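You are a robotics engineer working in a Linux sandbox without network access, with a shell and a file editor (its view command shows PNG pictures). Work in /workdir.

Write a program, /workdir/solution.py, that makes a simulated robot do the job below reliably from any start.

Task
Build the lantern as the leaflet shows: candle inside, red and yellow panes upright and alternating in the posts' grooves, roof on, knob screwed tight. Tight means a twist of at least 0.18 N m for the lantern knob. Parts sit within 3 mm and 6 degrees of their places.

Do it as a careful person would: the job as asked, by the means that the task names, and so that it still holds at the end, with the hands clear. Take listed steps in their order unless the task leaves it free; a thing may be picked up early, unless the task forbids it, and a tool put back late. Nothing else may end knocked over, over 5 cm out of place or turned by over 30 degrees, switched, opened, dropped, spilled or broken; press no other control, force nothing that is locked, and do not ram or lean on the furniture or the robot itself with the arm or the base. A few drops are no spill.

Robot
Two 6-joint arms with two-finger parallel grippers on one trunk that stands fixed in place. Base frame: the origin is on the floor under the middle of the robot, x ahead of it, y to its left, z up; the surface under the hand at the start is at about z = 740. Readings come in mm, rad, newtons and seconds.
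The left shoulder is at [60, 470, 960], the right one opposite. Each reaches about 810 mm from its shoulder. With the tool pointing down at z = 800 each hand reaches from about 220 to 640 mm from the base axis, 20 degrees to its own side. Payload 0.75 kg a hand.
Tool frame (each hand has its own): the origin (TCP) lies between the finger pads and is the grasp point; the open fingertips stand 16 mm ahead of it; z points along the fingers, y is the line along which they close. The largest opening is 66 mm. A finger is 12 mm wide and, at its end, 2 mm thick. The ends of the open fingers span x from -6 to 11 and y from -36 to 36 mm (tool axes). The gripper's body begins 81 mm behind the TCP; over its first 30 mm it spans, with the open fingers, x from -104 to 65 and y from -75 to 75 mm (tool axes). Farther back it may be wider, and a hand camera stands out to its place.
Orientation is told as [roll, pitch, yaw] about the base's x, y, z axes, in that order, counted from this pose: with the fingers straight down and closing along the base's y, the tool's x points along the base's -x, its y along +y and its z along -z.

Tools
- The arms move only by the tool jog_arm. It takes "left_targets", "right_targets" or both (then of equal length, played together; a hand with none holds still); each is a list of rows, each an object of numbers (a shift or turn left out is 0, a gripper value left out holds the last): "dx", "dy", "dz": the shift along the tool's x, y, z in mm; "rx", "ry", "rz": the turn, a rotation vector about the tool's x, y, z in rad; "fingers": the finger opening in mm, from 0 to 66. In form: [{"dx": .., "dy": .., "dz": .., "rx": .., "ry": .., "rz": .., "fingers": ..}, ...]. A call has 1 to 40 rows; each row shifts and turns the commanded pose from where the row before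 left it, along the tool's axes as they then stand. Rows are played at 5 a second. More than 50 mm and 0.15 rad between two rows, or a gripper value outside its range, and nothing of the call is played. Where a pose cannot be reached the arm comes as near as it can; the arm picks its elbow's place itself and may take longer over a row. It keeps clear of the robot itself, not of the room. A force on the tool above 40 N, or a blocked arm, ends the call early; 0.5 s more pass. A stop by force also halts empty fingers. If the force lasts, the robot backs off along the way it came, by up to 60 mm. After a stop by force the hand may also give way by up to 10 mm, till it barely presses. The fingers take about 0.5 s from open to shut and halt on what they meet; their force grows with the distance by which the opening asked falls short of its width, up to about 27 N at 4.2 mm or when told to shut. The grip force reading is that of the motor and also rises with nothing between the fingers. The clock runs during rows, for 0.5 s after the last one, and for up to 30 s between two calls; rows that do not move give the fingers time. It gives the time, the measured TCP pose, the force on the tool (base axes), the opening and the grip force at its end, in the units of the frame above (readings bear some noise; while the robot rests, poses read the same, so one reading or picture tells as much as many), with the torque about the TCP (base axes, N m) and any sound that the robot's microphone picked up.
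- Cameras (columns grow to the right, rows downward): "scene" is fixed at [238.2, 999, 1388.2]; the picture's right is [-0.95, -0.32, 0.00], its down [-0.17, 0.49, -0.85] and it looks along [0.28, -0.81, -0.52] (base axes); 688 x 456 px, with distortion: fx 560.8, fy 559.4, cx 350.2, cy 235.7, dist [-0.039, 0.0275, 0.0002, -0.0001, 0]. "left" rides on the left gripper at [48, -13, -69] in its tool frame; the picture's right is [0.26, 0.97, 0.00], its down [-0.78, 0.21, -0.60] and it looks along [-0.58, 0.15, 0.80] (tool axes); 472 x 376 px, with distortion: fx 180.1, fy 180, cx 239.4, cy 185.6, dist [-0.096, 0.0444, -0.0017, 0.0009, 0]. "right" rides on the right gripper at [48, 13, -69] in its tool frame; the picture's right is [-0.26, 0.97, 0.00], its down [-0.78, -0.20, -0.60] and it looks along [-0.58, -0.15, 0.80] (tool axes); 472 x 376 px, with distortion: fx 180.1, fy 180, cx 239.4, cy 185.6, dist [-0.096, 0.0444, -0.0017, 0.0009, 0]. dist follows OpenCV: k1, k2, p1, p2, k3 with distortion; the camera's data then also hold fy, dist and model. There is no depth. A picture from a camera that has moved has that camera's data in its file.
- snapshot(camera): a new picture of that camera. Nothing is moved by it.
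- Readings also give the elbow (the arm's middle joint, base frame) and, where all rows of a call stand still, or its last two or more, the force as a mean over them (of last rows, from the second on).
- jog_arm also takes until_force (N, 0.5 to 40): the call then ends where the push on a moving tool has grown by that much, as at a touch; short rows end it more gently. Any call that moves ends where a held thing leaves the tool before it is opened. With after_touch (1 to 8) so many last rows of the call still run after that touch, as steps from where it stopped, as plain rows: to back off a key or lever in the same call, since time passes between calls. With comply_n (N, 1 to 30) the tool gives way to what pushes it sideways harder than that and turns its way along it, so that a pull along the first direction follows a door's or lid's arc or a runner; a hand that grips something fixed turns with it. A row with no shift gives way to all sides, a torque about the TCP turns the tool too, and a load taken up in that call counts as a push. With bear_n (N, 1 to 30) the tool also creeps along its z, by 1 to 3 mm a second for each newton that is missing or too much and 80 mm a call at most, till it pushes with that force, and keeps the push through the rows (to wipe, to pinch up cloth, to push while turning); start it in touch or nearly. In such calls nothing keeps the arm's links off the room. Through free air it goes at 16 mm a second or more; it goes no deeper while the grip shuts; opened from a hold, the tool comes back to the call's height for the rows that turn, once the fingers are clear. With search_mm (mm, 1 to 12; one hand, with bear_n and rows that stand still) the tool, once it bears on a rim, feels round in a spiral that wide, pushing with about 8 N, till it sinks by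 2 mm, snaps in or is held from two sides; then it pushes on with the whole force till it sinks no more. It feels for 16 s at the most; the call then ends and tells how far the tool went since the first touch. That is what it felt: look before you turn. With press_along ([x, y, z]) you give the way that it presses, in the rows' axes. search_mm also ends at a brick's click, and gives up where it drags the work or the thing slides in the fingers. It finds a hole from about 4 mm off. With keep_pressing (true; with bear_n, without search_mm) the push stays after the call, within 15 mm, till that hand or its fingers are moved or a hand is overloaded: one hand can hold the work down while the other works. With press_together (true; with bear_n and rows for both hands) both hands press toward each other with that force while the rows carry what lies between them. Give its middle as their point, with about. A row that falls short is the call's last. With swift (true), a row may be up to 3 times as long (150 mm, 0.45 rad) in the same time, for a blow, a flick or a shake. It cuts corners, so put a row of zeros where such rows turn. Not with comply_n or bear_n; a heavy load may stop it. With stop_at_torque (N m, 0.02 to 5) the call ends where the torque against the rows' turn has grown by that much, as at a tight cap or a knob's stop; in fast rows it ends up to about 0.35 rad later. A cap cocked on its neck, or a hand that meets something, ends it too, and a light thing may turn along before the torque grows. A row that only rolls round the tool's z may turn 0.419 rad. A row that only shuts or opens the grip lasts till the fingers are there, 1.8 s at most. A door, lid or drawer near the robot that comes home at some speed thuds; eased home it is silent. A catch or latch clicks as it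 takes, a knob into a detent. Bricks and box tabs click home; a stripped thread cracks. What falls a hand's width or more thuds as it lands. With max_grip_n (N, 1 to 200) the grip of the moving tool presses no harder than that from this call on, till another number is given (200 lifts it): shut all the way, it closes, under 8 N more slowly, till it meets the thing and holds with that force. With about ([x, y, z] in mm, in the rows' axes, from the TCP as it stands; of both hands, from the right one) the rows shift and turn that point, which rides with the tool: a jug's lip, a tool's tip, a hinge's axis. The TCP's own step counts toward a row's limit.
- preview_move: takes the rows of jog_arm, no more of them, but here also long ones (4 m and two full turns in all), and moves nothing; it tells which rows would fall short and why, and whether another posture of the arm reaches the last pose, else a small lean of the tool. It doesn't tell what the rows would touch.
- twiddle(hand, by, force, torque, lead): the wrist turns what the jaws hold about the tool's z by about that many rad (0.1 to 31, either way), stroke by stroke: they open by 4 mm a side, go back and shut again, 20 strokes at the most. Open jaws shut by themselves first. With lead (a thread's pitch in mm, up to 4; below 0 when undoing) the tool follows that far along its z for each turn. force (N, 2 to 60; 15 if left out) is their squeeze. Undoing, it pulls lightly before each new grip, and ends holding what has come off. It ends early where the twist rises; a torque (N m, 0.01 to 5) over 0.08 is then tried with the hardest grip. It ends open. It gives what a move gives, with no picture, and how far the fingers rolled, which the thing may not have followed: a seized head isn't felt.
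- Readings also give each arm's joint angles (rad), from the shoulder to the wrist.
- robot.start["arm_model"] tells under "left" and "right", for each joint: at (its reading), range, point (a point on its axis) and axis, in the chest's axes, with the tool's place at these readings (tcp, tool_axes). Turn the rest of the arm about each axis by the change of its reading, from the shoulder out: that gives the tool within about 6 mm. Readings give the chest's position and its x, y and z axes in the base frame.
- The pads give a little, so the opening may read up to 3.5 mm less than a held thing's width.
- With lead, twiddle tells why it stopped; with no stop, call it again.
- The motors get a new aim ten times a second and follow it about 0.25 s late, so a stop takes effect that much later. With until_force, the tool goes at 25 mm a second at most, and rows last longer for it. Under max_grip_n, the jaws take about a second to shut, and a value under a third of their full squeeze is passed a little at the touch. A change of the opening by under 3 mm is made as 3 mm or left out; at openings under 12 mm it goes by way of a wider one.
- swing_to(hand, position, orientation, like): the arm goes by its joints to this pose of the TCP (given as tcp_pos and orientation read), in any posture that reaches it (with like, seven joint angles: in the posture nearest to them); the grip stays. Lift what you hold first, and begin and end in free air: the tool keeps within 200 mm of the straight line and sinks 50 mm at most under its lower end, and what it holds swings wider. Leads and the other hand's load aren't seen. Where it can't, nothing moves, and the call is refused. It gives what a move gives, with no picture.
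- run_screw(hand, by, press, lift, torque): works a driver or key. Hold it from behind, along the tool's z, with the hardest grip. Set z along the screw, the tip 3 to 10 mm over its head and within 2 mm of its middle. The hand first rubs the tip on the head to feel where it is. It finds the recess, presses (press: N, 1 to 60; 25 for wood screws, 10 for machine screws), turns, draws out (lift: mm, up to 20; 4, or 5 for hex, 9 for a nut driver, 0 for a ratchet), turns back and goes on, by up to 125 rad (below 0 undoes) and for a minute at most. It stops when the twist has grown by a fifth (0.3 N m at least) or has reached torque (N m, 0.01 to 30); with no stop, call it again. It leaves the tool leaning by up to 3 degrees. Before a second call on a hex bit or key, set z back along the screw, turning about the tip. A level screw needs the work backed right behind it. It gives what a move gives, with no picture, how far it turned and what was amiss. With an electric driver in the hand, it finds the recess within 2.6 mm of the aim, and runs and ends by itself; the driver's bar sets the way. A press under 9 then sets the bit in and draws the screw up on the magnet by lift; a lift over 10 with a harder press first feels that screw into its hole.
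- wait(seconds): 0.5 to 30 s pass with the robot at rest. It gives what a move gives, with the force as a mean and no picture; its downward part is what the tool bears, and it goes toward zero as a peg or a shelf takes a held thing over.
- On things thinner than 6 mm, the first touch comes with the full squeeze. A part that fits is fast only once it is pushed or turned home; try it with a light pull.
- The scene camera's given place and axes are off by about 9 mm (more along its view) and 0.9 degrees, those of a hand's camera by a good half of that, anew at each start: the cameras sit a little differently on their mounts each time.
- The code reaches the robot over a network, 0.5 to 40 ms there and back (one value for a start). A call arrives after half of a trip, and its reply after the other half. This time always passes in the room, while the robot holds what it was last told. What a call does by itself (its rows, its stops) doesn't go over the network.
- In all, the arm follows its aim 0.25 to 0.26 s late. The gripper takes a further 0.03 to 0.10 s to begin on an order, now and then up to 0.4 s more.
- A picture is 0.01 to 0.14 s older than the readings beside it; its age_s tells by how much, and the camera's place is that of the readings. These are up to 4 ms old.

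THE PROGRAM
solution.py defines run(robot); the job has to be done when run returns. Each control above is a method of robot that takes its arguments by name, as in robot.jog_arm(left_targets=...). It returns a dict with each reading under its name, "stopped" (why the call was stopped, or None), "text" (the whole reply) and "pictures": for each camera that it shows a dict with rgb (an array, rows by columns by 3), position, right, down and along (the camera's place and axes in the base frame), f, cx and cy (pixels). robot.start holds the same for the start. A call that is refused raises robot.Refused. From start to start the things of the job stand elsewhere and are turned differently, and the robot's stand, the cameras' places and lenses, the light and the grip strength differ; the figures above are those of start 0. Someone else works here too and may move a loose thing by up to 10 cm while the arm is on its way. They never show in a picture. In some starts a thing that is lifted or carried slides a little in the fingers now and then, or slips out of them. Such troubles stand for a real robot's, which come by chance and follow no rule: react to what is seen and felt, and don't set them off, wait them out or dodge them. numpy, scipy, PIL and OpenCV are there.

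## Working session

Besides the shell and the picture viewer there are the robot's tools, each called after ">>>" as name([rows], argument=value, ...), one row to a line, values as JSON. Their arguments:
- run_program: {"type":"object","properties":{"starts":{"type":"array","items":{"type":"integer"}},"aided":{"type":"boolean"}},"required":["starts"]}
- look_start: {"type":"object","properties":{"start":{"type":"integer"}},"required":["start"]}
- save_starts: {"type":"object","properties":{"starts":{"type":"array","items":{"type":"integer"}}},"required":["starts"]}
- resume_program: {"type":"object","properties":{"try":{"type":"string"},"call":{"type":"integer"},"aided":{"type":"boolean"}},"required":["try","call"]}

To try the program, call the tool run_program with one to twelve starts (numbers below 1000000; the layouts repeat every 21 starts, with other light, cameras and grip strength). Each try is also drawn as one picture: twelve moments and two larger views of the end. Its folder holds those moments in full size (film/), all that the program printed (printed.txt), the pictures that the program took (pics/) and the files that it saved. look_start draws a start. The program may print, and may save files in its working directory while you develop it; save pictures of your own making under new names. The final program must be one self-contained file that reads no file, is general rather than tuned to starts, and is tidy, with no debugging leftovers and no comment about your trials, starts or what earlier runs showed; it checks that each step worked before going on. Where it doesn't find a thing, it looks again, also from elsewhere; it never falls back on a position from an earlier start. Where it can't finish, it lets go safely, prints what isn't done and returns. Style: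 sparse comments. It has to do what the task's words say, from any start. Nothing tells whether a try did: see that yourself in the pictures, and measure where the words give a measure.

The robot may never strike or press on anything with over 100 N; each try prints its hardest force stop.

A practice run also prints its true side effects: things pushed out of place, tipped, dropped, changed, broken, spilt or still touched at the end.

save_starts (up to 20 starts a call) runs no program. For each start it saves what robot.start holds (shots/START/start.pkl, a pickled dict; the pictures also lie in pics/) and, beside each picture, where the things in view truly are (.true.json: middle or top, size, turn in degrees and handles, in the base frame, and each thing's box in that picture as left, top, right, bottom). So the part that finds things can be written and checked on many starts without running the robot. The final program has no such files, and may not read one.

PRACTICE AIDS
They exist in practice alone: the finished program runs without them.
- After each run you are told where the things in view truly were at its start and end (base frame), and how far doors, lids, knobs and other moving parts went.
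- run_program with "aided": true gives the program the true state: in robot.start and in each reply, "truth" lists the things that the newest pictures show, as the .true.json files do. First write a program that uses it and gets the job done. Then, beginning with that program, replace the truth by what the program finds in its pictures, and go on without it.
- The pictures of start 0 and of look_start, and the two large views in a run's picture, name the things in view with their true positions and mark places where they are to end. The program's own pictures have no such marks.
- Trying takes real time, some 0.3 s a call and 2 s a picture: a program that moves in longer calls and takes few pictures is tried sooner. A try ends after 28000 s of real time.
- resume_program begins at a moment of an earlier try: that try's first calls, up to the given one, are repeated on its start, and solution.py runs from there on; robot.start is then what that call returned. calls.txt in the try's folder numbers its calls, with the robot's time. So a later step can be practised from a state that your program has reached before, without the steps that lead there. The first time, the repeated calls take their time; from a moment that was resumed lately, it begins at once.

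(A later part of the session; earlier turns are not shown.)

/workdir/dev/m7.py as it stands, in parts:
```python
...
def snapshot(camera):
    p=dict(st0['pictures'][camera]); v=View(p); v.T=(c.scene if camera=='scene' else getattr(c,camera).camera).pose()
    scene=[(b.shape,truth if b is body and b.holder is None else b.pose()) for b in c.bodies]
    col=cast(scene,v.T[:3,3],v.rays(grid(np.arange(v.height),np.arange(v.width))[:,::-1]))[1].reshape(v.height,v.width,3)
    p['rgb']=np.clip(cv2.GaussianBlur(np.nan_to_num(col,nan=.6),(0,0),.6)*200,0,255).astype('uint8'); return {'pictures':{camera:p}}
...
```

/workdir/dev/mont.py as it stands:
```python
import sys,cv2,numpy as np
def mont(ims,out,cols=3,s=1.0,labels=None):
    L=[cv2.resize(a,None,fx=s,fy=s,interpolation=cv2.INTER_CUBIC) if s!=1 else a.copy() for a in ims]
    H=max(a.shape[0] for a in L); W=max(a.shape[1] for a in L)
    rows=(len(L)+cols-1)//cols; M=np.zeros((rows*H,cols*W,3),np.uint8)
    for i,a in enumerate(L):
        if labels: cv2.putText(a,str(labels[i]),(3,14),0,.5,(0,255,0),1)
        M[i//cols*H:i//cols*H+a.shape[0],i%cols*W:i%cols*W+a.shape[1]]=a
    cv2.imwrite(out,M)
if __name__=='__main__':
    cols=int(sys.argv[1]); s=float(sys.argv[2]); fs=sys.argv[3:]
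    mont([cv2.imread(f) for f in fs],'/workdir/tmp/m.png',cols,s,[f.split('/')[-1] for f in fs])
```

```bash
cd /workdir && cat src/g_plans.py src/h_skills.py
```

```text
# ---------------------------------------------------------------- choosing how to carry a thing

class Hold:
    """A way to pinch a thing: the tool's pose in the thing's frame. Only a final hold serves to put it down."""

    def __init__(self, point, heading, tilt, width, cost=0.0, final=True, short=0.0):
        self.pose = leaning(point, heading, np.radians(tilt)) @ tf(-PINCH - short * UP)
        self.tilt, self.width, self.cost, self.final = tilt, width, cost, final
        self.opening = min(width + 20 - 2 * short, 66)

    def fits(self, opening):
        return max(self.width - 4.5, .7) < opening < self.width + 3.5

    def balls(self, opening):
        B = hand_balls(opening)
        return np.c_[apply(self.pose, B[:, :3]), B[:, 3]]


class Handling:
    """The holds for a kind of thing, which looks the same after each of so many equal turns.

    The rescues are further holds with which to pick it up after a fall."""

    def __init__(self, holds, spins, level=False, rescues=()):
        self.holds, self.spins, self.level, self.rescues = holds, turns(spins), level, list(rescues)

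    @lru_cache(None)
    def passes(self, given):
        """The (cost, hold, spin) with which the other hand can take the thing over."""
        options, A = [], given.balls(given.width)
        for hold in () if self.level else self.holds:
            B = np.vstack([hold.balls(hold.width), hold.balls(hold.opening)])
            for spin in self.spins[::max(len(self.spins) // 8, 1)]:
                gaps = cdist(A[:, :3], apply(spin, B[:, :3])) - A[:, 3:] - B[:, 3]
                fingers, hands = gaps.min(), gaps[np.ix_(A[:, 3] > 11, B[:, 3] > 11)].min()
                if fingers > 5 and hands > 20:
                    options.append((hold.cost + (max(45 - hands, 0) / 25) ** 2 + (max(11 - fingers, 0) / 3) ** 2, hold, spin))
        return options


class Grasp:
    """One hand's turn at a thing. If it takes over from the other hand, meeting is where that one holds it."""

    def __init__(self, arm, hold, spin):
        self.arm, self.hold, self.spin, self.meeting = arm, hold, spin, None


class Plan:
    def __init__(self, cost, body, grasps, target=None):
        self.cost, self.body, self.grasps, self.target = cost, body, grasps, target

    def __lt__(self, other):
        return self.cost < other.cost


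def cheapest(plans):
    return min((plan for plan in plans if plan), default=None)


def axis_holds(height, width, tilts, headings=(0,), **options):
    return [Hold((0, 0, height), heading, tilt, width, cost, **options)
            for tilt, cost in tilts.items() for heading in headings]


BASE_HANDLING = Handling(
    axis_holds(ROD_TOP - 26, 6, {0: .3, -15: .2, 20: .5, -30: 0, -45: 0, -60: .3, -75: 1, 40: 1.5, 60: 2.5, 75: 3}, circle(3) / 6)
    + axis_holds(ROD_TOP - 76, 6, {-45: 0, -55: .3, -75: 1, 45: 1.5}, circle(3) / 6), 6, level=True)
ROOF_HANDLING = Handling(axis_holds(
    47, 34, {0: 0, -15: .4, 15: .4, -30: 1, 30: 1, -42: 2, 42: 2}, circle(3) / 6), 6, level=True)
CANDLE_HANDLING = Handling(
    axis_holds(36, 32, {60: .3, 72: .6}) + axis_holds(28, 32, {60: .6, 72: .9})
    + axis_holds(58, 32, {sign * tilt: tilt / 150 for tilt in (0, 25, 42, 48, 54, 60, 66, 72) for sign in (1, -1)})
    + axis_holds(58, 32, {56: 4, -56: 4}, short=3), 72,
    rescues=[hold for height in (10, 28, 58) for hold in axis_holds(
        height, 32, dict.fromkeys((90, -90, 115, -115, 135, -135, 180)[:4 if height > 10 else 7], 1), final=False)])
KNOB_HANDLING = Handling(
    [Hold((-PINCH[0], 0, 10), 0, 0, 28)]
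    + axis_holds(9, 28, {90: 0, -90: 0, 110: .3, -110: .3, 130: .8, -128: .8, 70: .5, -70: .5, 180: 0}, final=False)
    + axis_holds(9, 28, {sign * tilt: 2 for tilt in (60, 80, 100, 120, 140) for sign in (1, -1)}, final=False, short=3.5)
    + axis_holds(11, 28, {25: .3, -25: .3, 45: .6, -38: .6}, final=False), 48)
POST_HANDLING = Handling(
    [Hold((0, 0, POST_TOP - 18), np.pi / 2 + k * SIXTH, tilt, 18, (tilt / 25) ** 2 + (k % 3 > 0))
     for k in range(6) for tilt in (0, -15, 15, -30, 30)]
    + axis_holds(20, 18, {90: 2, -90: 2, 125: 2, -125: 2}, np.pi / 2 + circle(6), final=False), 1,
    rescues=[Hold((0, 0, height), k * SIXTH / 2, tilt, 18 if k % 2 else 20, abs(height - 50) / 40 + abs(abs(tilt) - 90) / 50, False)
             for k in range(12) for height in (14, 50, 72, 98) for tilt in (90, -90, 65, -65, 115, -115, 135, -135, 45, -45)])
PANE_TOP_HOLDS = [Hold((3, 0, PANE_HEIGHT - 16), heading, tilt, 3, cost) for heading, tilt, cost in (
    (0, 0, 0), (0, -12, 0), (0, -25, .6), (0, -38, 1.5), (np.pi, 22, .6), (np.pi, 35, 1.2))]
PANE_HANDLING = Handling(PANE_TOP_HOLDS + [
    Hold((-19, 0, height), heading, tilt, 3, cost, final=False) for heading, tilt, height, cost in (
        (0, 78, 72, 0), (0, 70, 70, .3), (0, 85, 78, .3), (0, 60, 70, .6), (0, 45, 85, 1),
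        (np.pi, -60, 80, .5), (np.pi, -45, 85, .8))], 2,
    rescues=[Hold((0, -5 - abs(abs(tilt) - 90) / 14, height), np.sign(tilt) * np.pi / 2, tilt, PANE_WIDTH,
                  abs(height - 45) / 40 + abs(abs(tilt) - 90) / 20, False)
             for height in (12, 30, 54, 96) for tilt in (90, -90, 70, -70, 110, -110, 50, -50, 130, -130)]
    + [Hold((x, 0, height), 0, tilt, 3, 1, False) for x, height, tilt in (
        (0, 16, 180), (0, 16, 150), (0, 16, -150), (-19, 25, 90), (19, 25, -90), (-19, 25, 125), (19, 25, -125))])

MEETING_TURNS = Rotation.from_euler('yxz', grid(circle(16), (-.35, 0, .35), (-.5, 0, .5))).as_matrix()
MEETING_PLACES = grid((330, 400, 470), (-110, 0, 110), (960, 1040))


def taking(G):
    return np.stack([G @ lift(-50), G @ lift(-22), G, lift(25) @ G], -3)


def placing(G, entry):
    return np.stack([lift(entry + 20) @ G, lift(entry / 2) @ G, G, G @ lift(-35)], -3)


class Planner(Rescue):
    def first_grasps(self, space, body, handling):
        if body.holder is space.arm:
            yield Plan(0, body, [body.grasp])
        holds = handling.holds + (handling.rescues if body.holder is None and body.tumbled else [])
        for hold in () if body.holder in self.arms else holds:
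            G = body.pose() @ handling.spins @ hold.pose
            slope = np.abs(G[:, 2, 1])
            costs = hold.cost + 6 * slope
            if body is self.base:
                # From far out it has to be slid, and tips less with a low grip.
                costs += space.arm.overreach(G) * (hold.pose[2, 3] / 400) ** 3
            options = space.ranked(taking(G), hold.opening, np.where(slope > .45, np.inf, costs))
            open_above = ((cost, k) for cost, k in options
                          if all(space.room(lift(h) @ G[k], HAND_BALLS) > 4 for h in (12, 36, 48, 60, 75)))
            for cost, k in islice(open_above, 6 if handling.level else 1):
                yield Plan(cost + self.mishaps[space.arm, hold], body, [Grasp(space.arm, hold, handling.spins[k])])

    def meeting(self, spaces, body, giver, taker):
        """The (cost, pose) of the thing in the air at which it passes most easily from hand to hand."""
        tools = {giver.arm: giver.hold.pose, taker.arm: taker.spin @ taker.hold.pose}
        across = apply(tools[self.left], (0, 0, -HAND)) - apply(tools[self.right], (0, 0, -HAND))
        R = MEETING_TURNS @ Rotation.align_vectors([(0, 1, 0)], [across])[0].as_matrix()
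        M = np.tile(np.eye(4), (len(MEETING_PLACES), len(R), 1, 1))
        M[..., :3, :3], M[..., :3, 3] = R, MEETING_PLACES[:, None] - R @ giver.hold.pose[:3, 3]
        M = M.reshape(-1, 4, 4)
        guess, best = (1 - M[:, 2, 2]) / 2, (np.inf, None)
        ways = {arm: np.stack([M @ G @ lift(-55), M @ G], 1) for arm, G in tools.items()}
        postures = {arm: arm.solve(way.reshape(-1, 4, 4)).reshape(-1, 2, 6) for arm, way in ways.items()}
        for Q in postures.values():
            guess = guess + np.maximum(strain(Q[:, 0]), strain(Q[:, 1]))
        for k in np.argsort(guess)[:60]:
            if guess[k] >= best[0] - .2:
                break
            if spaces[giver.arm].gaps(np.pad(apply(M[k], body.shape.points), ((0, 0), (0, 1)))).min() > 25:
                cost = guess[k] + sum(spaces[arm].tightness(postures[arm][k], ways[arm][k], 45, 30) for arm in tools)
                best = min(best, (cost, M[k]), key=first)
        return best

    def can_carry(self, space, body, grasp, target, entry):
        G = body.pose() @ grasp.spin @ grasp.hold.pose
        start = G if body.holder is grasp.arm else lift(25) @ G
        ends = grasp.arm.solve(np.array([start, lift(entry + 20) @ target @ grasp.hold.pose]))
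        route = Route(space, grasp.hold.width, self.bulk(body, G), level=True)
        return np.isfinite(ends).all() and route.find(*ends, 25) is not None

    def choose(self, bodies, handling, targets, entry=None, costs=0.0):
        """The easiest plan to bring one of some like things to one of the targets, if need be from hand to hand.

        With an entry the targets are seats that begin to engage at that height, else places on the table."""
        without = {body: {arm: Space(self, arm, [body], alone=True) for arm in self.arms} for body in [None, *bodies]}
        queue = sorted(plan for space in without[None].values() for body in bodies
                       for plan in self.first_grasps(space, body, handling))
        done, best = set(), Plan(np.inf, None, [])
        while queue and queue[0].cost < best.cost - .2:
            plan = heappop(queue)
            body, last, after = plan.body, plan.grasps[-1], without[plan.body]
            if (last.arm, last.hold) in done:
                continue
            if len(plan.grasps) > 1 and last.meeting is None:
                more, last.meeting = self.meeting(after, body, plan.grasps[-2], last)
                heappush(queue, Plan(plan.cost + more, body, plan.grasps))
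                continue
            if not handling.level:
                done.add((last.arm, last.hold))
            if last.hold.final or entry is None:
                ways = placing(np.array(targets) @ last.hold.pose, entry or 10)
                for cost, k in after[last.arm].ranked(ways, last.hold.width + 12, plan.cost + costs, best.cost):
                    if not handling.level or self.can_carry(after[last.arm], body, last, targets[k], entry or 10):
                        best = Plan(cost, body, plan.grasps, targets[k])
                        break
            for cost, hold, spin in handling.passes(last.hold) if len(plan.grasps) < 3 else ():
                taker = Grasp(self.other(last.arm), hold, spin)
                heappush(queue, Plan(plan.cost + 3 + cost + self.mishaps[taker.arm, hold], body, plan.grasps + [taker]))
        return best if best.grasps else None
# ---------------------------------------------------------------- taking and placing

SEARCH = [(0, 0), (0, 0), (0, 1.5), (0, -1.5), (1.5, 0), (-1.5, 0), (0, 0)]


class Hands(Planner):
    plan = None

    def take(self, body, grasp):
        arm, hold = grasp.arm, grasp.hold

        def back(distance):
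            return body.pose() @ grasp.spin @ hold.pose @ lift(-distance)

        self.go(arm, back(50), hold.opening)
        self.sight(arm, body.root())
        self.move(arm, back(24))
        self.sight(arm, body.root())
        if hold.width > 55:
            # There is little room between the fingers, and little height to grip.
            self.move(arm, back(9), step=6)
            self.sight(arm, body)
            arm.settle(back(7), PINCH, .7)
            self.move(arm, back(-2.5), step=4, learn=0)
        else:
            self.move(arm, back(0), step=9)
            arm.settle(back(0), PINCH, 1.2)
        st(arm, 'at ' + body.name, back(0))  #dev
        arm.grip(0)
        st(arm, 'shut', back(0))  #dev
        if not hold.fits(arm.opening):
            raise Trouble(f'the fingers did not close on the {body.name}') if body.holder in self.arms else Lost(body)
        if body.holder not in self.arms:
            body.home = body.holder, body.seat
        off = inv(back(0) @ tf(PINCH)) @ arm.pose() @ tf(PINCH)
        off = tf(off[:3, 3] * [1, 0, 1], ry(rv(off[:3, :3])[1]))
        body.put(arm, inv(hold.pose @ tf(PINCH) @ off @ tf(-PINCH)))
        body.grasp, body.shape = Grasp(arm, hold, np.eye(4)), CANDLE if body is self.candle else body.shape
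        self.doubt(body)

    def way_out(self, body):
        """How far a thing has to be lifted straight up."""
        X = apply(inv(self.base.pose()) @ body.pose(), body.shape.corners)
        off_centre = norm(X.mean(0)[:2])
        top = ROD_TOP if off_centre < 8 else DECK + POST_TOP if off_centre < POST_RING and body in self.panes else 0
        return max(25, top + 15 - X[:, 2].min())

    def way_in(self, arm):
        """The nearest pose to which the gripped base can slide, and at which the arm has the strength to lift it."""
        here, grip = self.base.pose(), inv(self.base.local())
        slides = grid(*[np.arange(-150, 151, 10)] * 2, (-.5, -.25, 0, .25, .5))
        ends = np.array([tf((x, y, 0)) @ here @ turn(rz(spin)) for x, y, spin in slides])
        costs = arm.overreach(ends @ grip) + norm(slides * [1, 1, 100]) / 8 + 2 * strain(arm.solve(ends @ grip))
        for k in takewhile(lambda k: slides[k].any(), np.argsort(costs)):
            way = np.array([between(here, ends[k], share) for share in np.linspace(0, 1, 7)])
            gaps = self.floor_gaps(np.array([apply(T, BASE.points)[:, :2] for T in way]), [self.base]).min(1)
            on_table = ends[k, 0, 3] > self.span[0, 0] + 45
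            if on_table and gaps.min() >= min(gaps[0], 14) and strain(arm.solve(way @ grip)).max() < np.inf:
                print('site skim', arm.overreach(arm.pose()).round(), arm.overreach(ends[k] @ grip).round(), slides[k], grip[2, 3].round())  #dev
                return ends[k]
        return None

    def draw_in(self, arm):
        base, end = self.base, self.way_in(arm)
        if end is None:
            return
        spin = yaw_of(inv(base.pose()) @ end)
        self.moved(arm, arm.move([end @ inv(base.local())], 8, learn=0))
        # The round rod turns in the fingers.
        base.put(arm, base.local() @ turn(rz(-.7 * spin)), [0, 0, 0, 0, 0, .12])
        self.sight(arm, base, scale=2)
        print('   slid', (self.belief['base'] * [1, 1, 1, 57, 57, 57]).round(1), base.fit)  #dev
        base.grasp.hold = copy(base.grasp.hold)
        base.grasp.hold.pose = inv(base.local())

    def fetch(self, plan):
        """Picks a thing up and passes it on until the last hand of the plan has it."""
        body, arm, self.plan = plan.body, plan.grasps[0].arm, plan
        print('fetch', body.name, f'{plan.cost:.1f}', '>'.join(f'{g.arm.name[0]}{g.hold.tilt}' for g in plan.grasps), plan.target[:3, 3].round())  #dev
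        if len(plan.grasps) == 1:
            self.park(self.other(arm))
        if body.holder is not arm:
            height = 25 if body is self.base else self.way_out(body)
            self.take(body, plan.grasps[0])
            if body is self.base:
                self.draw_in(arm)
            self.move(arm, lift(height) @ arm.pose(), step=8, learn=0)
        for grasp in plan.grasps[1:]:
            self.go(arm, grasp.meeting @ inv(body.local()))
            self.sight(arm, body)
            self.take(body, grasp)
            self.withdraw(arm, 55)
            arm = grasp.arm
        return arm

    def withdraw(self, arm, distance=35):
        arm.grip(min(arm.opening + 14, 66))
        for T in (arm.pose() @ lift(-distance), lift(distance) @ arm.pose(), arm.pose() @ lift(-20)):
            with suppress(Trouble):
                return self.move(arm, T, step=12)

    def set_down(self, arm, T, level=False):
        body = self.held(arm)
        self.go(arm, lift(30) @ T @ inv(body.local()), level=level)
        self.sight(arm, body)
        self.move(arm, lift(-9 if arm.laden else -1) @ T @ inv(body.local()), step=5, learn=0)
        body.put(None, T)
        self.doubt(body, 2)
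        self.withdraw(arm)
        self.sight(arm, body)

    def drag(self, body):
        """Presses the fingertips on a fallen part and slides it toward a place where a hand can take it."""
        X, middle, options, ways, costs = apply(body.pose(), body.shape.points), body.middle(), [], [], []
        top = middle + UP * (200 - cast([(body.shape, body.pose())], middle + 200 * UP, -UP[None])[0][0])
        touches = [[leaning(top + 2.5 * UP, heading, tilt * share) @ tf(-TIP) for share in (1, ease)]
                   for heading, tilt, ease in grid(circle(24), np.radians([0, -20, 20, -35, 40, -48, 48, 55]), (1, .7))]
        for way, length in product(ring(1, 12), (50, 100, 150)):
            path = X[:, :2] + np.linspace(0, length, 8)[:, None, None] * way
            gaps = self.floor_gaps(path, [body]).min(1)
            if gaps[1:].min() > min(gaps[0], 4) and (path[-1].min(0) > self.span[0] - 10).all():
                reach = min(self.reach(arm, middle[:2] + length * way) for arm in self.arms)
                for G, E in touches:
                    E = tf((*length * way, 0)) @ E
                    ways.append([lift(35) @ G, G, E, lift(35) @ E])
                    costs.append(max(reach - 500, 0) / 8 + max(60 - gaps[-1], 0) / 8 + length / 100)
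        for arm in self.arms if ways else ():
            ranked = Space(self, arm, [body], alone=True).ranked(np.array(ways), 0, np.array(costs))
            options += [(cost, arm, ways[k]) for cost, k in islice(ranked, 1)]
        if not options:
            raise Trouble(f'the {body.name} lies out of reach')
        _, arm, (before, start, end, after) = min(options, key=first)
        print('drag', body.name, arm.name, start[:3, 3].round(), end[:3, 3].round(), np.degrees(lean_of(start)).round())  #dev
        self.park(self.other(arm))
        self.go(arm, before, 40)
        self.sight(arm, body)
        start, end = (tf(body.middle() - middle - 8 * UP) @ G for G in (start, end))
        arm.grip(0)
        self.move(arm, start, step=6, learn=0)
        self.moved(arm, arm.move([end], 6, learn=0, bear_n=5, press_along=(-arm.pose()[2, :3]).tolist()))
        self.move(arm, after, step=9)
        body.put(None, tf(end[:3, 3] - start[:3, 3]) @ body.pose())
        raise Lost(body)

    def inspect(self, arm, G):
        """Measures how the held thing sits in the fingers, close to the tool pose G where two cameras see it well."""
        body, space, best = self.held(arm), Space(self, arm), (np.inf, G)
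        scene = [(b.shape, b.pose()) for b in self.placed() if b is not body] + [(STAND, np.eye(4))]
        eye, load = (inv(arm.pose()) @ arm.camera.pose())[:3, 3], self.bulk(body, arm.pose())
        around = apply(body.local(), body.shape.corners[:, None] + grid(*[(-9, 9)] * 3)).reshape(-1, 3)
        around = around[::len(around) // 50 | 1]
        for shift in sorted(grid(*[np.arange(-240, 241, 40)] * 2, (0, 50, 100)), key=norm):
            T, cost = tf(shift) @ G, norm(shift) / 250
            q = arm.solve(T)
            if cost >= best[0] or not strain(q) < 4:
                continue
            B, X = arm.balls(q, T, arm.opening, load), apply(T, around)
            cost += 3 * (1 - self.overview.sees_past(np.vstack([B[B[:, 3] > 0], space.other]), X).mean())
            if cost < best[0] and space.gaps(B).min() > 15:
                for weight, place in ((6, apply(T, eye)), (2, self.overview.T[:3, 3])):
                    cost += weight * (cast(scene, place, X - place)[0] < 1e8).mean()
                best = min(best, (cost, T), key=first)
        self.go(arm, best[1])
        return self.sight(arm, body, aside=True)

    def find_front(self, arm):
        """Shows a post that has tumbled to the cameras from all sides, to tell which of its faces is the gold one."""
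        post, gold = self.held(arm), np.zeros(6)
        headings = [leaning((400, arm.side * 200, 1050), heading, 0) for heading in arm.side * np.array([0, -2, 1.6, -1])]
        for G in headings:
            gold += gold_faces(self.inspect(arm, G), post)
            print('    gold', gold.round(2))  #dev
            if np.diff(np.sort(gold))[-1] > .35 and gold.max() > .15:
                break
        post.put(arm, post.local() @ turns(6)[gold.argmax()])
        self.doubt(post)
        post.grasp.hold = min(POST_HANDLING.holds, key=lambda hold: norm(rv((post.local() @ hold.pose)[:3, :3])))
        post.tumbled = False

    def offset(self, body, seat):
        """Where the end of a part that goes in first is from its place in a seat."""
        tip = np.array([0, 0, -TENON if body in self.posts else 0])
        return apply(inv(self.base.pose() @ seat) @ body.pose(), tip) - tip

    def push_home(self, arm, seat, entry):
        """Lowers the held part into its seat in the base; it begins to engage at the height entry."""
        body = self.held(arm)
        slender = body in self.posts + self.panes
        # The roof's hole narrows in its boss.
        stages = (entry - 6, entry - 12, *(23, 12) * (body is self.roof))

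        def tool(height, shift=(0, 0)):
            return self.base.pose() @ seat @ tf((*shift, height)) @ inv(body.local())

        def sinks(height, shift):
            for more in (0, 4, 8):
                self.move(arm, tool(height - more, shift), step=2.5, learn=0)
                if body is self.knob and self.offset(body, seat)[2] > height + 3:
                    for angle in np.copysign(1.5, arm.q[5]) * np.array([-1, 1]):
                        self.moved(arm, arm.roll(angle, .2))
                sp(self, body, seat, 'tried')  #dev
                *aside, lag = self.offset(body, seat) - [*shift, height]
                if lag < 3 or norm(aside) > 4 or arm.push() > 6.5:
                    break
            return lag < 3 and norm(aside) < 4

        for shift in SEARCH:
            if slender:
                self.inspect(arm, tool(entry + 20))
                sp(self, body, seat, 'inspected')  #dev
            self.go(arm, tool(entry + 20), level=body is self.roof)
            for attempt in range(3):
                self.sight(arm, self.base, *[body] * (not slender), scale=.1 if attempt else 1,
                           without=slender and body, aside=body is self.roof)
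                self.move(arm, *[tool(entry + 18, shift)] * (attempt > 0), tool(entry + 6, shift), step=6, learn=.6)
                sp(self, body, seat, f'over {shift}')  #dev
                if norm(self.offset(body, seat)[:2] - shift) < 1.3:
                    break
            if all(sinks(height, shift) for height in stages if height > 0):
                break
            self.move(arm, tool(entry + 20, shift), step=6, learn=0)
        else:
            raise Trouble(f'the {body.name} does not go in')
        goals = ((-3, 3), (-8, 5.5))
        if body in self.panes:
            # A pane slides the last bit by itself, so the fingers can stay off the posts.
            space = Space(self, arm)
            height = next((h for h in range(3, 21, 3) if space.room(tool(h), hand_balls(arm.opening + 14)) > 3.5), 21)
            goals = ((height, 28),)
        for height, enough in goals:
            self.move(arm, tool(height), step=9, learn=0)
            sp(self, body, seat, 'home')  #dev
            *aside, height = self.offset(body, seat)
            if height < enough and norm(aside) < 7:
                return
        raise Trouble(f'the {body.name} sticks')

    def insert(self, arm, seat, entry):
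        body = self.held(arm)
        try:
            self.push_home(arm, seat, entry)
        except Trouble:
            *aside, height = self.offset(body, seat)
            if norm(aside) > 8 or height > entry + 5:
                raise
            if not body.missing:
                self.move(arm, lift(entry + 15 - height) @ arm.pose(), step=6, learn=0)
                raise
            # It has slipped from the fingers over its seat, and may well have slid home.
            body.missing = False
        body.put(self.base, seat, SEATED * 8)
        body.leans = []
        self.withdraw(arm)
        views = self.sight(arm, body)
        print('   seated', body.name, self.offset(body, seat).round(1), f'{body.fit:.2f}/{body.points}')  #dev
        askew = body.seen() and not self.in_seat(body, seat) and body is not self.knob
        if askew or body in self.panes and self.wedged(body, views):
            raise Lost(body)
        body.put(self.base, seat, SEATED)
```

```bash
cd /workdir && P=runs/044_start47/pics; python3 dev/mont.py 3 1 $P/474_scene.png $P/477_right.png $P/479_right.png $P/490_right.png $P/492_right.png $P/494_right.png; for f in 477 479 490 492; do cut -c1-170 $P/${f}_right.json; echo; done; cat src/d_arm.py src/e_space.py
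```

```text
{"position": [365.6, -42.0, 889.9], "right": [-0.7318, -0.6625, -0.1596], "down": [-0.6595, 0.7475, -0.0788], "along": [0.1716, 0.0475, -0.9841], "f": 180.1, "cx": 239.4,

{"position": [378.5, -50.2, 871.3], "right": [-0.7269, -0.6669, -0.1638], "down": [-0.6643, 0.7434, -0.0782], "along": [0.174, 0.0519, -0.9834], "f": 180.1, "cx": 239.4, 

{"position": [232.4, -162.7, 1058.2], "right": [-0.7367, 0.6723, -0.0728], "down": [0.508, 0.6213, 0.5967], "along": [0.4463, 0.4025, -0.7992], "f": 180.1, "cx": 239.4, "

{"position": [180.4, -254.4, 1017.3], "right": [-0.7562, 0.6541, 0.0187], "down": [0.3766, 0.4117, 0.8298], "along": [0.5351, 0.6344, -0.5577], "f": 180.1, "cx": 239.4, "

# ---------------------------------------------------------------- the arms

UPPER_ARM, FOREARM, HAND = np.array([59.55, 0, 300.0]), 300.0, 199.7
FRICTION = np.array([3.3, 11, 7, 1.5, 1.5, 5]) * 1e-3
LADEN_FRICTION, LADEN_SAG = np.array([[1, 1.6, 1.7, 1, 1, 1], [1, 2.1, 1.9, 4.5, 3.5, 1]])
JITTER = np.array([1.2, 1.5, 1.8, 2.5, 2.5, 2.5]) * 1e-3
LOW = np.array([-3.0, -1.7, .3, -3.0, .1, -2.95])
HIGH = np.array([3.0, 1.205, 2.9, 3.0, 2.14, 2.95])
PINCH, TIP = np.array([[3.5, 0, 10], [3.5, 0, 16]])


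def within_limits(q):
    return ((q > LOW) & (q < HIGH)).all()


def balls(lo, hi, r):
    """Rows of x, y, z and radius that fill a box."""
    counts = np.ceil((np.subtract(hi, lo) - 2 * r) / (1.4 * r) - .01).astype(int) + 1
    X = grid(*[np.linspace(a + r, b - r, n) if n > 1 else [(a + b) / 2] for a, b, n in zip(lo, hi, counts)])
    return np.c_[X, np.full(len(X), r)]


def finger_balls(z):
    x0, x1, y0, y1 = (np.interp(z, (-85, -48, -14, 16), v) for v in (
        (-26, -26, -12, -1.4), (36, 26, 14.4, 8.5), (0, 5, 3, 0), (26, 31, 14.8, 2.4)))
    r = (y1 - y0) / 2
    return [(x, y0 + r, z, r) for x in np.linspace(x0 + r, x1 - r, 3)]


FINGER_BALLS = np.vstack([finger_balls(z) for z in (14.5, 9, 2, -7, -18, -31, -46, -66)])
HAND_BALLS = np.vstack([
    balls((-31, -78, -103), (38, 78, -78), 12.5), balls((-36, -30, -205), (33, 30, -100), 30),
    balls((-109, -27, -138), (-50, 27, -78), 14), balls((34, -26, -90), (68, 26, -59), 12), (0, 0, -HAND, 48)])


def hand_balls(opening):
    finger = FINGER_BALLS + [0, opening / 2, 0, 0]
    return np.vstack([finger, finger * [1, -1, 1, 1], HAND_BALLS])


class Camera:
    """A camera on a hand or in the room, with the unknown error of its mount."""

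    def __init__(self, belief, name, arm, told, sigma):
        self.belief, self.name, self.arm, self.mount = belief, name, arm, told
        belief.reset(name + ' camera', sigma)

    def pose(self):
        d = self.belief[self.name + ' camera']
        T = self.mount @ tf(d[:3], mat(d[3:]))
        return T if self.arm is None else self.arm.pose() @ T

    def names(self):
        return [self.name + ' camera'] + ([] if self.arm is None else self.arm.names())


class Arm:
    """One arm. Joint vectors are readings; poses are true ones, as far as the belief knows them."""

    def __init__(self, robot, belief, name):
        self.robot, self.belief, self.name = robot, belief, name
        self.side = 1 if name == 'left' else -1
        self.signs = np.array([-self.side, 1, 1, -self.side, 1, -self.side])
        model, chest = robot.start['arm_model'][name], robot.start['chest position']
        self.shoulder = np.round(np.add(model['point'][1], chest))
        belief.reset(name + ' zeros', [.02, .012, .012, .06, .05, .06])
        belief.reset(name + ' stand', [9, 7, 4, .004, .004])
        self.command, self.lag, self.way, self.laden = None, np.zeros((2, 6)), np.zeros(6), False
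        self.read(robot.start)
        told = View(robot.start['pictures'][name]).told
        self.camera = Camera(belief, name, self, inv(self.chain(self.q)) @ told, [4, 4, 8, .008, .008, .008])
        self.tips = {side: Body(belief, f'{name} finger {side}', FINGERTIPS[side]) for side in (1, -1)}

    def chain(self, q):
        upper = rz(q[0]) @ ry(q[1])
        fore = upper @ ry(q[2])
        R = fore @ rz(q[3]) @ ry(q[4]) @ rz(q[5])
        return tf(self.shoulder + upper @ UPPER_ARM + fore[:, 2] * FOREARM + R[:, 2] * HAND, R)

    def unchain(self, T):
        """The joint angles for a tool pose, or a stack of them, with the elbow up; NaN out of reach."""
        x, y, z = (T[..., :3, 3] - T[..., :3, 2] * HAND - self.shoulder).T
        upper, crook = norm(UPPER_ARM), np.arctan2(UPPER_ARM[0], UPPER_ARM[2])
        cos = (x * x + y * y + z * z - upper ** 2 - FOREARM ** 2) / (2 * upper * FOREARM)
        bend, pan = np.arccos(np.where(cos > 1, np.nan, cos)), np.arctan2(y, x)
        slant = np.arctan2(np.hypot(x, y), z) + np.arctan2(upper * np.sin(bend), FOREARM + upper * np.cos(bend))
        X, Y, Z = T[..., 0, :3].T, T[..., 1, :3].T, T[..., 2, :3].T
        X, Y = X * np.cos(pan) + Y * np.sin(pan), Y * np.cos(pan) - X * np.sin(pan)
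        X, Z = X * np.cos(slant) - Z * np.sin(slant), Z * np.cos(slant) + X * np.sin(slant)
        return np.array([pan, slant - bend - crook, bend + crook, np.arctan2(Y[2], X[2]),
                         np.arctan2(np.hypot(X[2], Y[2]), Z[2]), np.arctan2(Z[1], -Z[0])]).T

    def stand(self):
        d = self.belief[self.name + ' stand']
        return tf(self.shoulder + d[:3], rx(d[3]) @ ry(d[4])) @ tf(-self.shoulder)

    def pose_at(self, q):
        return self.stand() @ self.chain(q + self.belief[self.name + ' zeros'] + self.belief[self.name + ' jitter'])

    def pose(self):
        return self.pose_at(self.q)

    def names(self):
        return [self.name + part for part in (' zeros', ' stand', ' jitter')]

    def solve(self, T):
        """The readings at which the tool truly has the pose T."""
        return self.unchain(inv(self.stand()) @ T) - self.belief[self.name + ' zeros'] - self.belief[self.name + ' jitter']

    def joints_for(self, T):
        q = self.solve(T)
        if not within_limits(q):
            raise Trouble(f'the {self.name} arm cannot reach a pose')
        return q

    def balls(self, q, T, opening, load=()):
        """The arm as balls in the room, with the points of a load given in the tool's frame."""
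        B = np.vstack([hand_balls(opening), np.c_[np.reshape(load, (-1, 3)), np.zeros(len(load))]])
        elbow = self.shoulder + rz(q[0]) @ ry(q[1]) @ UPPER_ARM
        links = np.vstack([np.linspace(self.shoulder, elbow, 6), np.linspace(elbow, apply(T, (0, 0, -HAND)), 8)[1:-1]])
        return np.vstack([np.c_[apply(T, B[:, :3]), B[:, 3]], np.c_[links, np.full(len(links), 45)]])

    def read(self, reply):
        q = np.array(reply[self.name + '_joint angles'], float)[[0, 1, 3, 4, 5, 6]] * self.signs
        roll, pitch, yaw = reply[self.name + '_orientation']
        other = self.unchain(tf(reply[self.name + '_tcp_pos'], rz(yaw) @ ry(pitch) @ rx(roll) @ DOWN))
        self.q = (q + other) / 2 if np.abs(other - q).max() < .008 else q
        self.opening = reply[self.name + '_grip_width']
        self.reply = reply
        self.belief.reset(self.name + ' jitter', JITTER)

    def sag(self, q):
        """How far each joint's aim has to lead for the arm's own weight and, when laden, that of the base."""
        upper, fore = np.sin(q[1] + .2), np.sin(q[1] + q[2])
        forearm = rz(q[0]) @ ry(q[1] + q[2])
        load = np.cross(self.chain(q)[:3, 2], -UP)
        pitch, roll, wrist = load @ forearm[:, 1], load @ forearm[:, 2], load @ (forearm @ rz(q[3]))[:, 1]
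        own = -1e-3 * np.array([0, 14 * upper + 8 * fore + 3 * pitch, 13 * fore + 2 * pitch, 6 * roll, 6 * wrist, 0])
        return own * (LADEN_SAG if self.laden else 1)

    def overreach(self, T):
        """By how many mm the hand, at a tool pose or a stack of them, is too far out to lift the base with ease."""
        weight = T[..., :2, 3] - .6 * HAND * T[..., :2, 2]
        return np.maximum(norm(weight - self.shoulder[:2]) + (915 - T[..., 2, 3]) / 8 - 540, 0)

    def aim_for(self, q, way):
        lag = np.where(way > 0, self.lag[0], np.where(way < 0, self.lag[1], self.lag.mean(0)))
        return q + self.sag(q) + way * FRICTION * (LADEN_FRICTION if self.laden else 1) + lag

    def take_over(self):
        """At the start and after a stop, gives the arm an aim that is known, close to where it stands."""
        if self.command is not None:
            return
        self.command = self.q + self.sag(self.q)
        T = self.chain(self.command)
        like = np.insert(self.command * self.signs, 2, 0)
        with suppress(self.robot.Refused):
            self.read(self.robot.swing_to(
                hand=self.name, position=T[:3, 3].tolist(), like=like.tolist(),
                orientation=Rotation.from_matrix(T[:3, :3] @ DOWN).as_euler('xyz').tolist()))

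    def send(self, aims, fingers=None, **options):
        """Plays a list of joint aims. Returns why it was stopped, if it was."""
        self.take_over()
        rows, last = [], self.command
        for aim in aims:
            A, B = self.chain(last), self.chain(aim)
            d = twist(A, B)
            count = int(max(norm(d[:3]) / 46, norm(d[3:]) / .14)) + 1
            for k in range(count):
                step = inv(self.chain(last + (aim - last) * k / count)) @ self.chain(last + (aim - last) * (k + 1) / count)
                rows.append(dict(zip(('dx', 'dy', 'dz', 'rx', 'ry', 'rz'), np.r_[step[:3, 3], rv(step[:3, :3])].tolist())))
            last = aim
        if fingers is not None:
            rows[0]['fingers'] = float(fingers)
        self.command = last
        return self.play(rows, **options)

    def play(self, rows, **options):
        for k in range(0, len(rows), 40):
            reply = self.robot.jog_arm(**{self.name + '_targets': rows[k:k + 40]}, **options)
            self.read(reply)
            if reply['stopped'] or 'out of reach' in reply['text']:
                self.command = None
                return reply['stopped'] or 'out of reach'
        if 'bear_n' in options:
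            self.command = None
        return None

    def roll(self, angle, step, **options):
        """Turns the hand about its own axis and nothing else."""
        self.take_over()
        count = int(abs(angle) / step) + 1
        self.command = self.command + [0, 0, 0, 0, 0, angle]
        self.way[5] = np.sign(angle)
        return self.play([{'rz': float(angle / count)}] * count, **options)

    def follow(self, path, fingers=None, learn=.3, **options):
        """Goes through a list of joint vectors, one a row, leading each joint by its friction."""
        aims, last, way = [], self.q, np.zeros(6)
        for k, q in enumerate(path):
            ahead = path[min(k + 1, len(path) - 1)] - last
            moving = np.abs(ahead) > 1.2e-3
            way = np.where(moving, np.sign(ahead), way)
            last = np.where(moving, q, last)
            aims.append(self.aim_for(q, way))
        start, self.way = self.q, way
        stopped = self.send(aims, fingers, **options)
        if learn and not stopped:
            miss = np.clip(path[-1] - self.q, -.01, .01) * (np.abs(self.q - start) > 3e-3)
            self.lag += learn * miss * np.array([way > 0, way < 0])
        return stopped

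    def move(self, poses, step=30, **options):
        """Goes straight from pose to pose, slowing down at the last."""
        line = [self.pose()]
        for T in poses:
            start, d = line[-1], twist(line[-1], T)
            count = int(max(norm(d[:3]) / step, norm(d[3:]) / .13)) + 1
            line += [between(start, T, (k + 1) / count) for k in range(count)]
        line[-1:] = [between(*line[-2:], share) for share in (.7, .92, 1)]
        path = [*np.clip(self.solve(np.array(line[1:-1])), LOW, HIGH), self.joints_for(line[-1])]
        if not np.abs(np.diff([self.q, *path], axis=0)).max() < .6:
            raise Trouble(f'the wrist of the {self.name} arm would flip')
        return self.follow(path, **options)

    def settle(self, T, point=(0, 0, 0), within=1.0, tries=9, height=2.0):
        """Nudges the tool until its point lies within so many mm, sideways, of where the pose T has it."""
        self.take_over()
        goal = self.joints_for(T)
        for attempt in range(tries):
            miss = apply(self.pose_at(goal), point) - apply(self.pose(), point)
            gap, slant = goal - self.q, norm(twist(self.pose(), self.pose_at(goal))[3:])
            if max(norm(miss[:2]) / within, abs(miss[2]) / height, slant / .015) < max(attempt / 3, 1):
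                return True
            way = np.sign(gap) * (np.abs(gap) > np.array([1, 2, 2.5, 1.5, 2, 5]) * 1e-3)
            aim = np.where(way == 0, self.command,
                           np.where(way == self.way, self.command + .8 * gap, self.aim_for(goal - .2 * gap, way)))
            self.way = np.where(way == 0, self.way, way)
            if self.send([aim]):
                break
        return False

    def grip(self, opening):
        self.take_over()
        return self.send([self.command] * 3, opening)

    def push(self):
        return self.reply[self.name + '_wrist_force'][2]

    def torque(self):
        return self.reply[self.name + '_moment'][2]
# ---------------------------------------------------------------- keeping clear

def strain(q):
    """How awkward a posture is: stretched out, or near a wrist's limit or dead point."""
    _, shoulder, elbow, swivel, pitch, roll = q.T
    excess = [shoulder - .9, 8 * (shoulder - 1.11), .95 - elbow, .7 - pitch, 3 * (.35 - pitch), pitch - 1.65, abs(roll) - 2.5]
    cost = ((np.maximum(excess, 0) / .3) ** 2).sum(0)
    fine = ((q > [-2, -1.5, .45, -2.4, .2, -2.82]) & (q < [2, 1.19, 2.75, 2.4, 2, 2.82])).all(-1)
    return np.where(fine, cost + (swivel / 1.8) ** 2 + (roll / 4) ** 2, np.inf)


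def station(T):
    """A tool pose as the wrist's place and three angles."""
    return np.r_[apply(T, (0, 0, -HAND)), lean_of(T)]


def station_pose(s):
    return leaning(s[:3], *s[3:]) @ lift(HAND)


def steps(a, b):
    return np.linspace(a, b, int(np.abs((b - a) / [.04, .04, .05, .08, .08, .12]).max()) + 2)[1:]


class Space:
    """The things round one arm, as they stand now."""

    def __init__(self, cell, arm, ignore=(), alone=False):
        self.arm = arm
        wall = np.array([[-1, 0, 0], UP]), np.array([-240, TABLE_Z + ROD_TOP] if cell.span is None else [-cell.wall(), 1150])
        planes = [(UP[None], np.array([TABLE_Z])), wall]
        planes += [(solid.normals, solid.offsets) for solid in STAND.solids]
        other = cell.other(arm)
        for body in cell.placed():
            T = body.pose()
            if body.root().holder is not arm and body.root() not in ignore and body not in ignore:
                for solid in body.shape.solids:
                    normals = solid.normals @ T[:3, :3].T
                    planes.append((normals, solid.offsets + normals @ T[:3, 3]))
        self.normals, self.offsets = (np.concatenate(v) for v in zip(*planes))
        self.starts = np.cumsum([0] + [len(offsets) for _, offsets in planes[:-1]])
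        self.other = None if alone else other.balls(other.q, other.pose(), other.opening)

    def gaps(self, B):
        gaps = np.maximum.reduceat(self.normals @ B[:, :3].T - self.offsets[:, None], self.starts).min(0)
        if self.other is not None:
            gaps = np.minimum(gaps, (cdist(B[:, :3], self.other[:, :3]) - self.other[:, 3]).min(1))
        return gaps - B[:, 3]

    def room(self, T, B):
        return self.gaps(np.c_[apply(T, B[:, :3]), B[:, 3]]).min()

    def tightness(self, postures, poses, opening, wish=14):
        room = np.inf
        for q, T in zip(postures, poses):
            B = self.arm.balls(q, T, opening)
            gaps = self.gaps(B)
            if gaps.min() < .5:
                return np.inf
            room = min(room, gaps[B[:, 3] > 8].min())
        return (1.5 * max(1 - room / wish, 0)) ** 2

    def ranked(self, ways, opening, extra=0.0, limit=np.inf):
        """Yields (cost, index), easiest first, for those ways (a few poses each) that the hand can pass."""
        postures = self.arm.solve(ways.reshape(-1, 4, 4))
        costs = strain(postures).reshape(ways.shape[:2]).max(1) + extra
        postures = postures.reshape(*ways.shape[:2], 6)
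        smooth = np.abs(np.diff(postures, axis=1)).max((1, 2)) < 1.2
        queue = sorted((costs[k], k, False) for k in np.flatnonzero(smooth & (costs < limit)))
        while queue and queue[0][0] < limit:
            cost, k, checked = heappop(queue)
            if checked:
                yield cost, k
            else:
                heappush(queue, (cost + self.tightness(postures[k], ways[k], opening), k, True))


class Route:
    """The search for a free way between two postures. On a level way the tool keeps its tilt."""

    def __init__(self, space, opening, load, level=False):
        self.space, self.arm, self.opening, self.load, self.level = space, space.arm, opening, load, level

    def balls(self, q):
        return self.arm.balls(q, self.arm.pose_at(q), self.opening, self.load)

    def room(self, q):
        return self.space.gaps(self.balls(q)).min()

    def height(self, q):
        return station(self.arm.pose_at(q))[2] - self.arm.shoulder[2]

    def free(self, way, *ends):
        """Whether the way gains room as it leaves its ends, and keeps it."""
        ends = [(self.balls(q), self.room(q)) for q in ends]
        for q in [*way[::4], *way]:
            B = self.balls(q)
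            due = min(14, *[room - 1.5 + .15 * norm(B[:, :3] - end[:, :3]).max() for end, room in ends])
            if self.space.gaps(B).min() < due:
                return False
        return True

    def rungs_above(self, q):
        """Postures a little higher than q, the best first; drawn inward where the arm's reach ends."""
        s = station(self.arm.pose_at(q))
        out, longest = s[:3] - self.arm.shoulder + 20 * UP, max(norm(s[:3] - self.arm.shoulder), 585)
        for side in [np.zeros(2), *ring(8, 8)]:
            xy = (out[:2] + side) * min(np.sqrt(longest ** 2 - out[2] ** 2) / norm(out[:2] + side), 1)
            exact = self.arm.solve(station_pose(np.r_[self.arm.shoulder + [*xy, out[2]], s[3:]]))
            rung = np.clip(exact, LOW + .02, HIGH - .02)
            if np.abs(rung - q).max() < .5 and not (self.level and norm(rung - exact) > 0):
                yield rung, .1 * norm(side)
        if not self.level:
            for bend in (0, .04):
                yield q + [0, -.035 - bend / 2, bend, 0, 0, 0], 1.0

    def ladder(self, q):
        """Postures above one another that give way to things, and the heights of their wrists."""
        rungs, heights, least = [q], [self.height(q)], min(self.room(q) - 1.5, 6)
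        while heights[-1] < 400 and len(rungs) < 40:
            most, best = least, None
            for q, cost in self.rungs_above(rungs[-1]):
                room = min(self.room(q), self.room((q + rungs[-1]) / 2) + 1, 16) - cost
                if room > most:
                    most, best = room, q
                if most >= 15:
                    break
            if best is None:
                break
            rungs.append(best)
            heights.append(max(heights[-1], self.height(best)))
        return rungs, heights

    def bridge(self, a, b, detour):
        if not self.level:
            middle = np.clip((a + b) / 2 + detour * [.2, .2, .25, .5, .4, .3], LOW + .15, HIGH - .15)
            return np.vstack([steps(a, middle), steps(middle, b)])
        A, B = station(self.arm.pose_at(a)), station(self.arm.pose_at(b))
        B[3] = A[3] + min(wrap(B[3] - A[3]) + np.array([-2, 0, 2]) * np.pi,
                          key=lambda spin: abs(spin + (b - a) @ [-1, 0, 0, .5, 0, 1]))
        t = np.linspace(0, 1, int(norm((B - A) / [15, 15, 15, .05, .05, .05])) + 8)[1:, None]
        S = A + t * (B - A) + np.sin(np.pi * t) * detour * [70, 70, 0, .5, 0, 0]
        poses = np.array([station_pose(s) for s in S])
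        way, overreach = self.arm.solve(poses), self.arm.overreach(poses)
        smooth = within_limits(way) and np.abs(np.diff([a, *way, b], axis=0)).max() < .3
        return way if smooth and overreach.max() < overreach[[0, -1]].max() + 10 else None

    def find(self, start, goal, attempts):
        (up, ups), (down, downs) = self.ladder(start), self.ladder(goal)
        rng, floor = np.random.default_rng(0), max(ups[0], downs[0])
        heights = [-np.inf, min(ups[0], downs[0]) + 60, *np.arange(floor, max(ups[-1], downs[-1]) + 40, 40)]
        for attempt in range(attempts):
            height = heights[attempt % len(heights)]
            i, j = min(np.searchsorted(ups, height), len(up) - 1), min(np.searchsorted(downs, height), len(down) - 1)
            bridge = self.bridge(up[i], down[j], rng.normal(0, min(attempt // len(heights) / 4, 1.3), 6))
            if bridge is not None and self.free(bridge, up[i], down[j]):
                return np.array([*up[:i + 1], *bridge, *down[:j][::-1]])
        return None

    def pace(self, way):
        """Spreads a way over rows, slower near things and at its ends."""
        B = np.array([self.balls(q) for q in way])
        length = norm(np.diff(B[..., :3], axis=0)).max(1)
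        gone = np.cumsum(length) - length / 2
        room = np.array([self.space.gaps(b).min() for b in B])
        speed = np.minimum(.4 * (room[1:] + room[:-1]), 8 + .5 * np.minimum(2 * gone, length.sum() - gone))
        rows = np.maximum(length / np.clip(speed, 9, 25 if self.level else 46), norm(np.diff(way, axis=0)) / .14)
        clock = np.r_[0, np.cumsum(rows + 1e-6)]
        return np.array([np.interp(np.linspace(0, clock[-1], int(clock[-1]) + 2)[1:], clock, q) for q in way.T]).T
```

View /workdir/tmp/m.png

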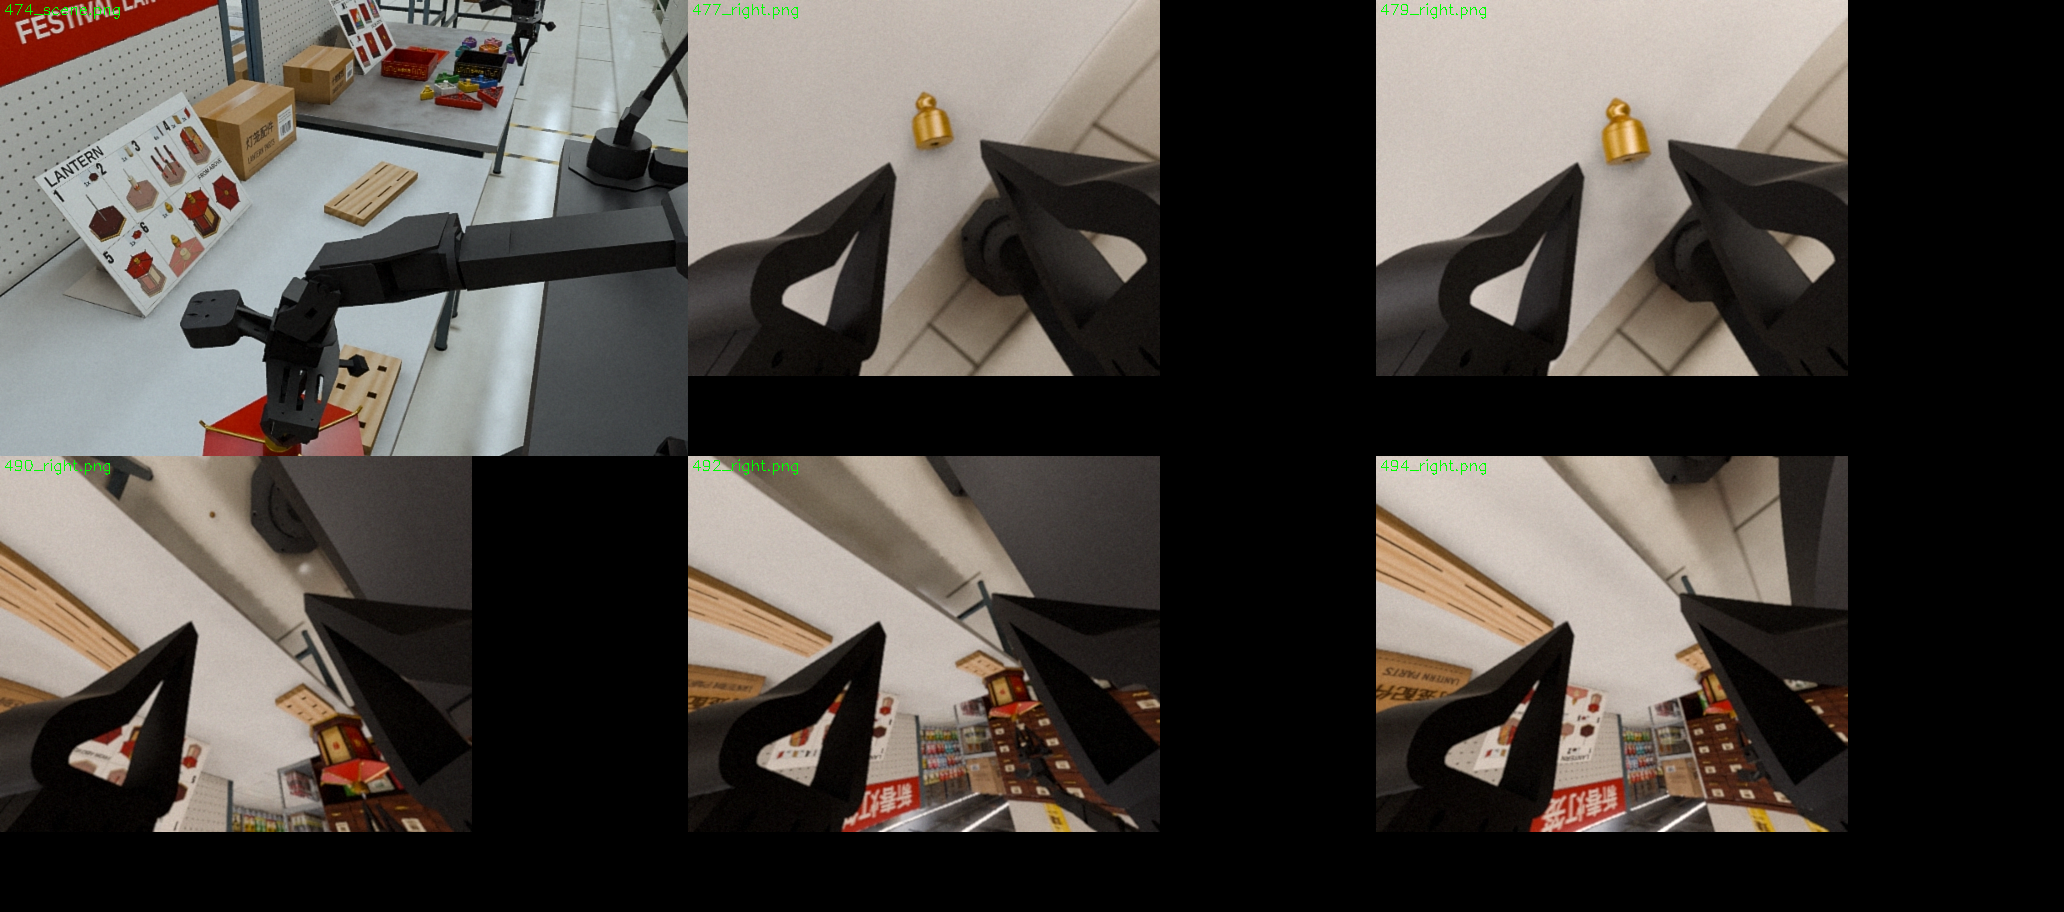

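```bash
cd /workdir && cat > solution.py <<'EOF'
def run(robot):
    s = robot.start
    print(s['stopped'], s['text'][:900])
    r = robot.snapshot(camera='right')
    print([t for t in r.get('truth', []) if 'knob' in str(t)])
    robot.snapshot(camera='scene')
    raise SystemExit('probe only')
EOF
grep -n "knob" runs/043_start69/out.txt | cut -c1-220 | grep -v watch | head -30
```

```text
2:    spot knob 0.81@[420.  26.] 0.80@[419.  25.] 0.58@[419.  24.]
3:    spot knob 0.75@[418.  26.] 0.75@[418.  27.] 0.64@[428.  19.]
244:STEP mount_knob call 472
245:fetch knob 8.9 r110>l0 [485. 605. 934.]
248:  TROUBLE 484 the knob is not where it was @mount_knob/mount/fit/fetch/move/moved
249:    spot knob 0.88@[437.  41.] 0.88@[438.  42.] 0.80@[437.  42.]
250:    spot knob 0.75@[437.  42.] 0.75@[437.  42.] 0.59@[438.  43.]
252:STEP mount_knob call 496
253:fetch knob 10.9 r-110>l0 [485. 605. 934.]
261:   seated knob [-0.3 -1.6  5. ] 0.69/99
264:   knob h=8.0 friction=0.13 snug=False t=1235
265:   knob h=6.6 friction=0.11 snug=False t=1254
266:   knob h=5.6 friction=0.09 snug=False t=1274
267:   knob h=5.1 friction=0.17 snug=False t=1290
268:   knob h=4.1 friction=0.1 snug=False t=1307
269:   knob h=3.3 friction=0.1 snug=False t=1327
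270:   knob h=2.4 friction=0.09 snug=False t=1344
271:   knob h=1.5 friction=0.12 snug=False t=1364
273:   knob h=2.1 friction=0.09 snug=True t=1373
```

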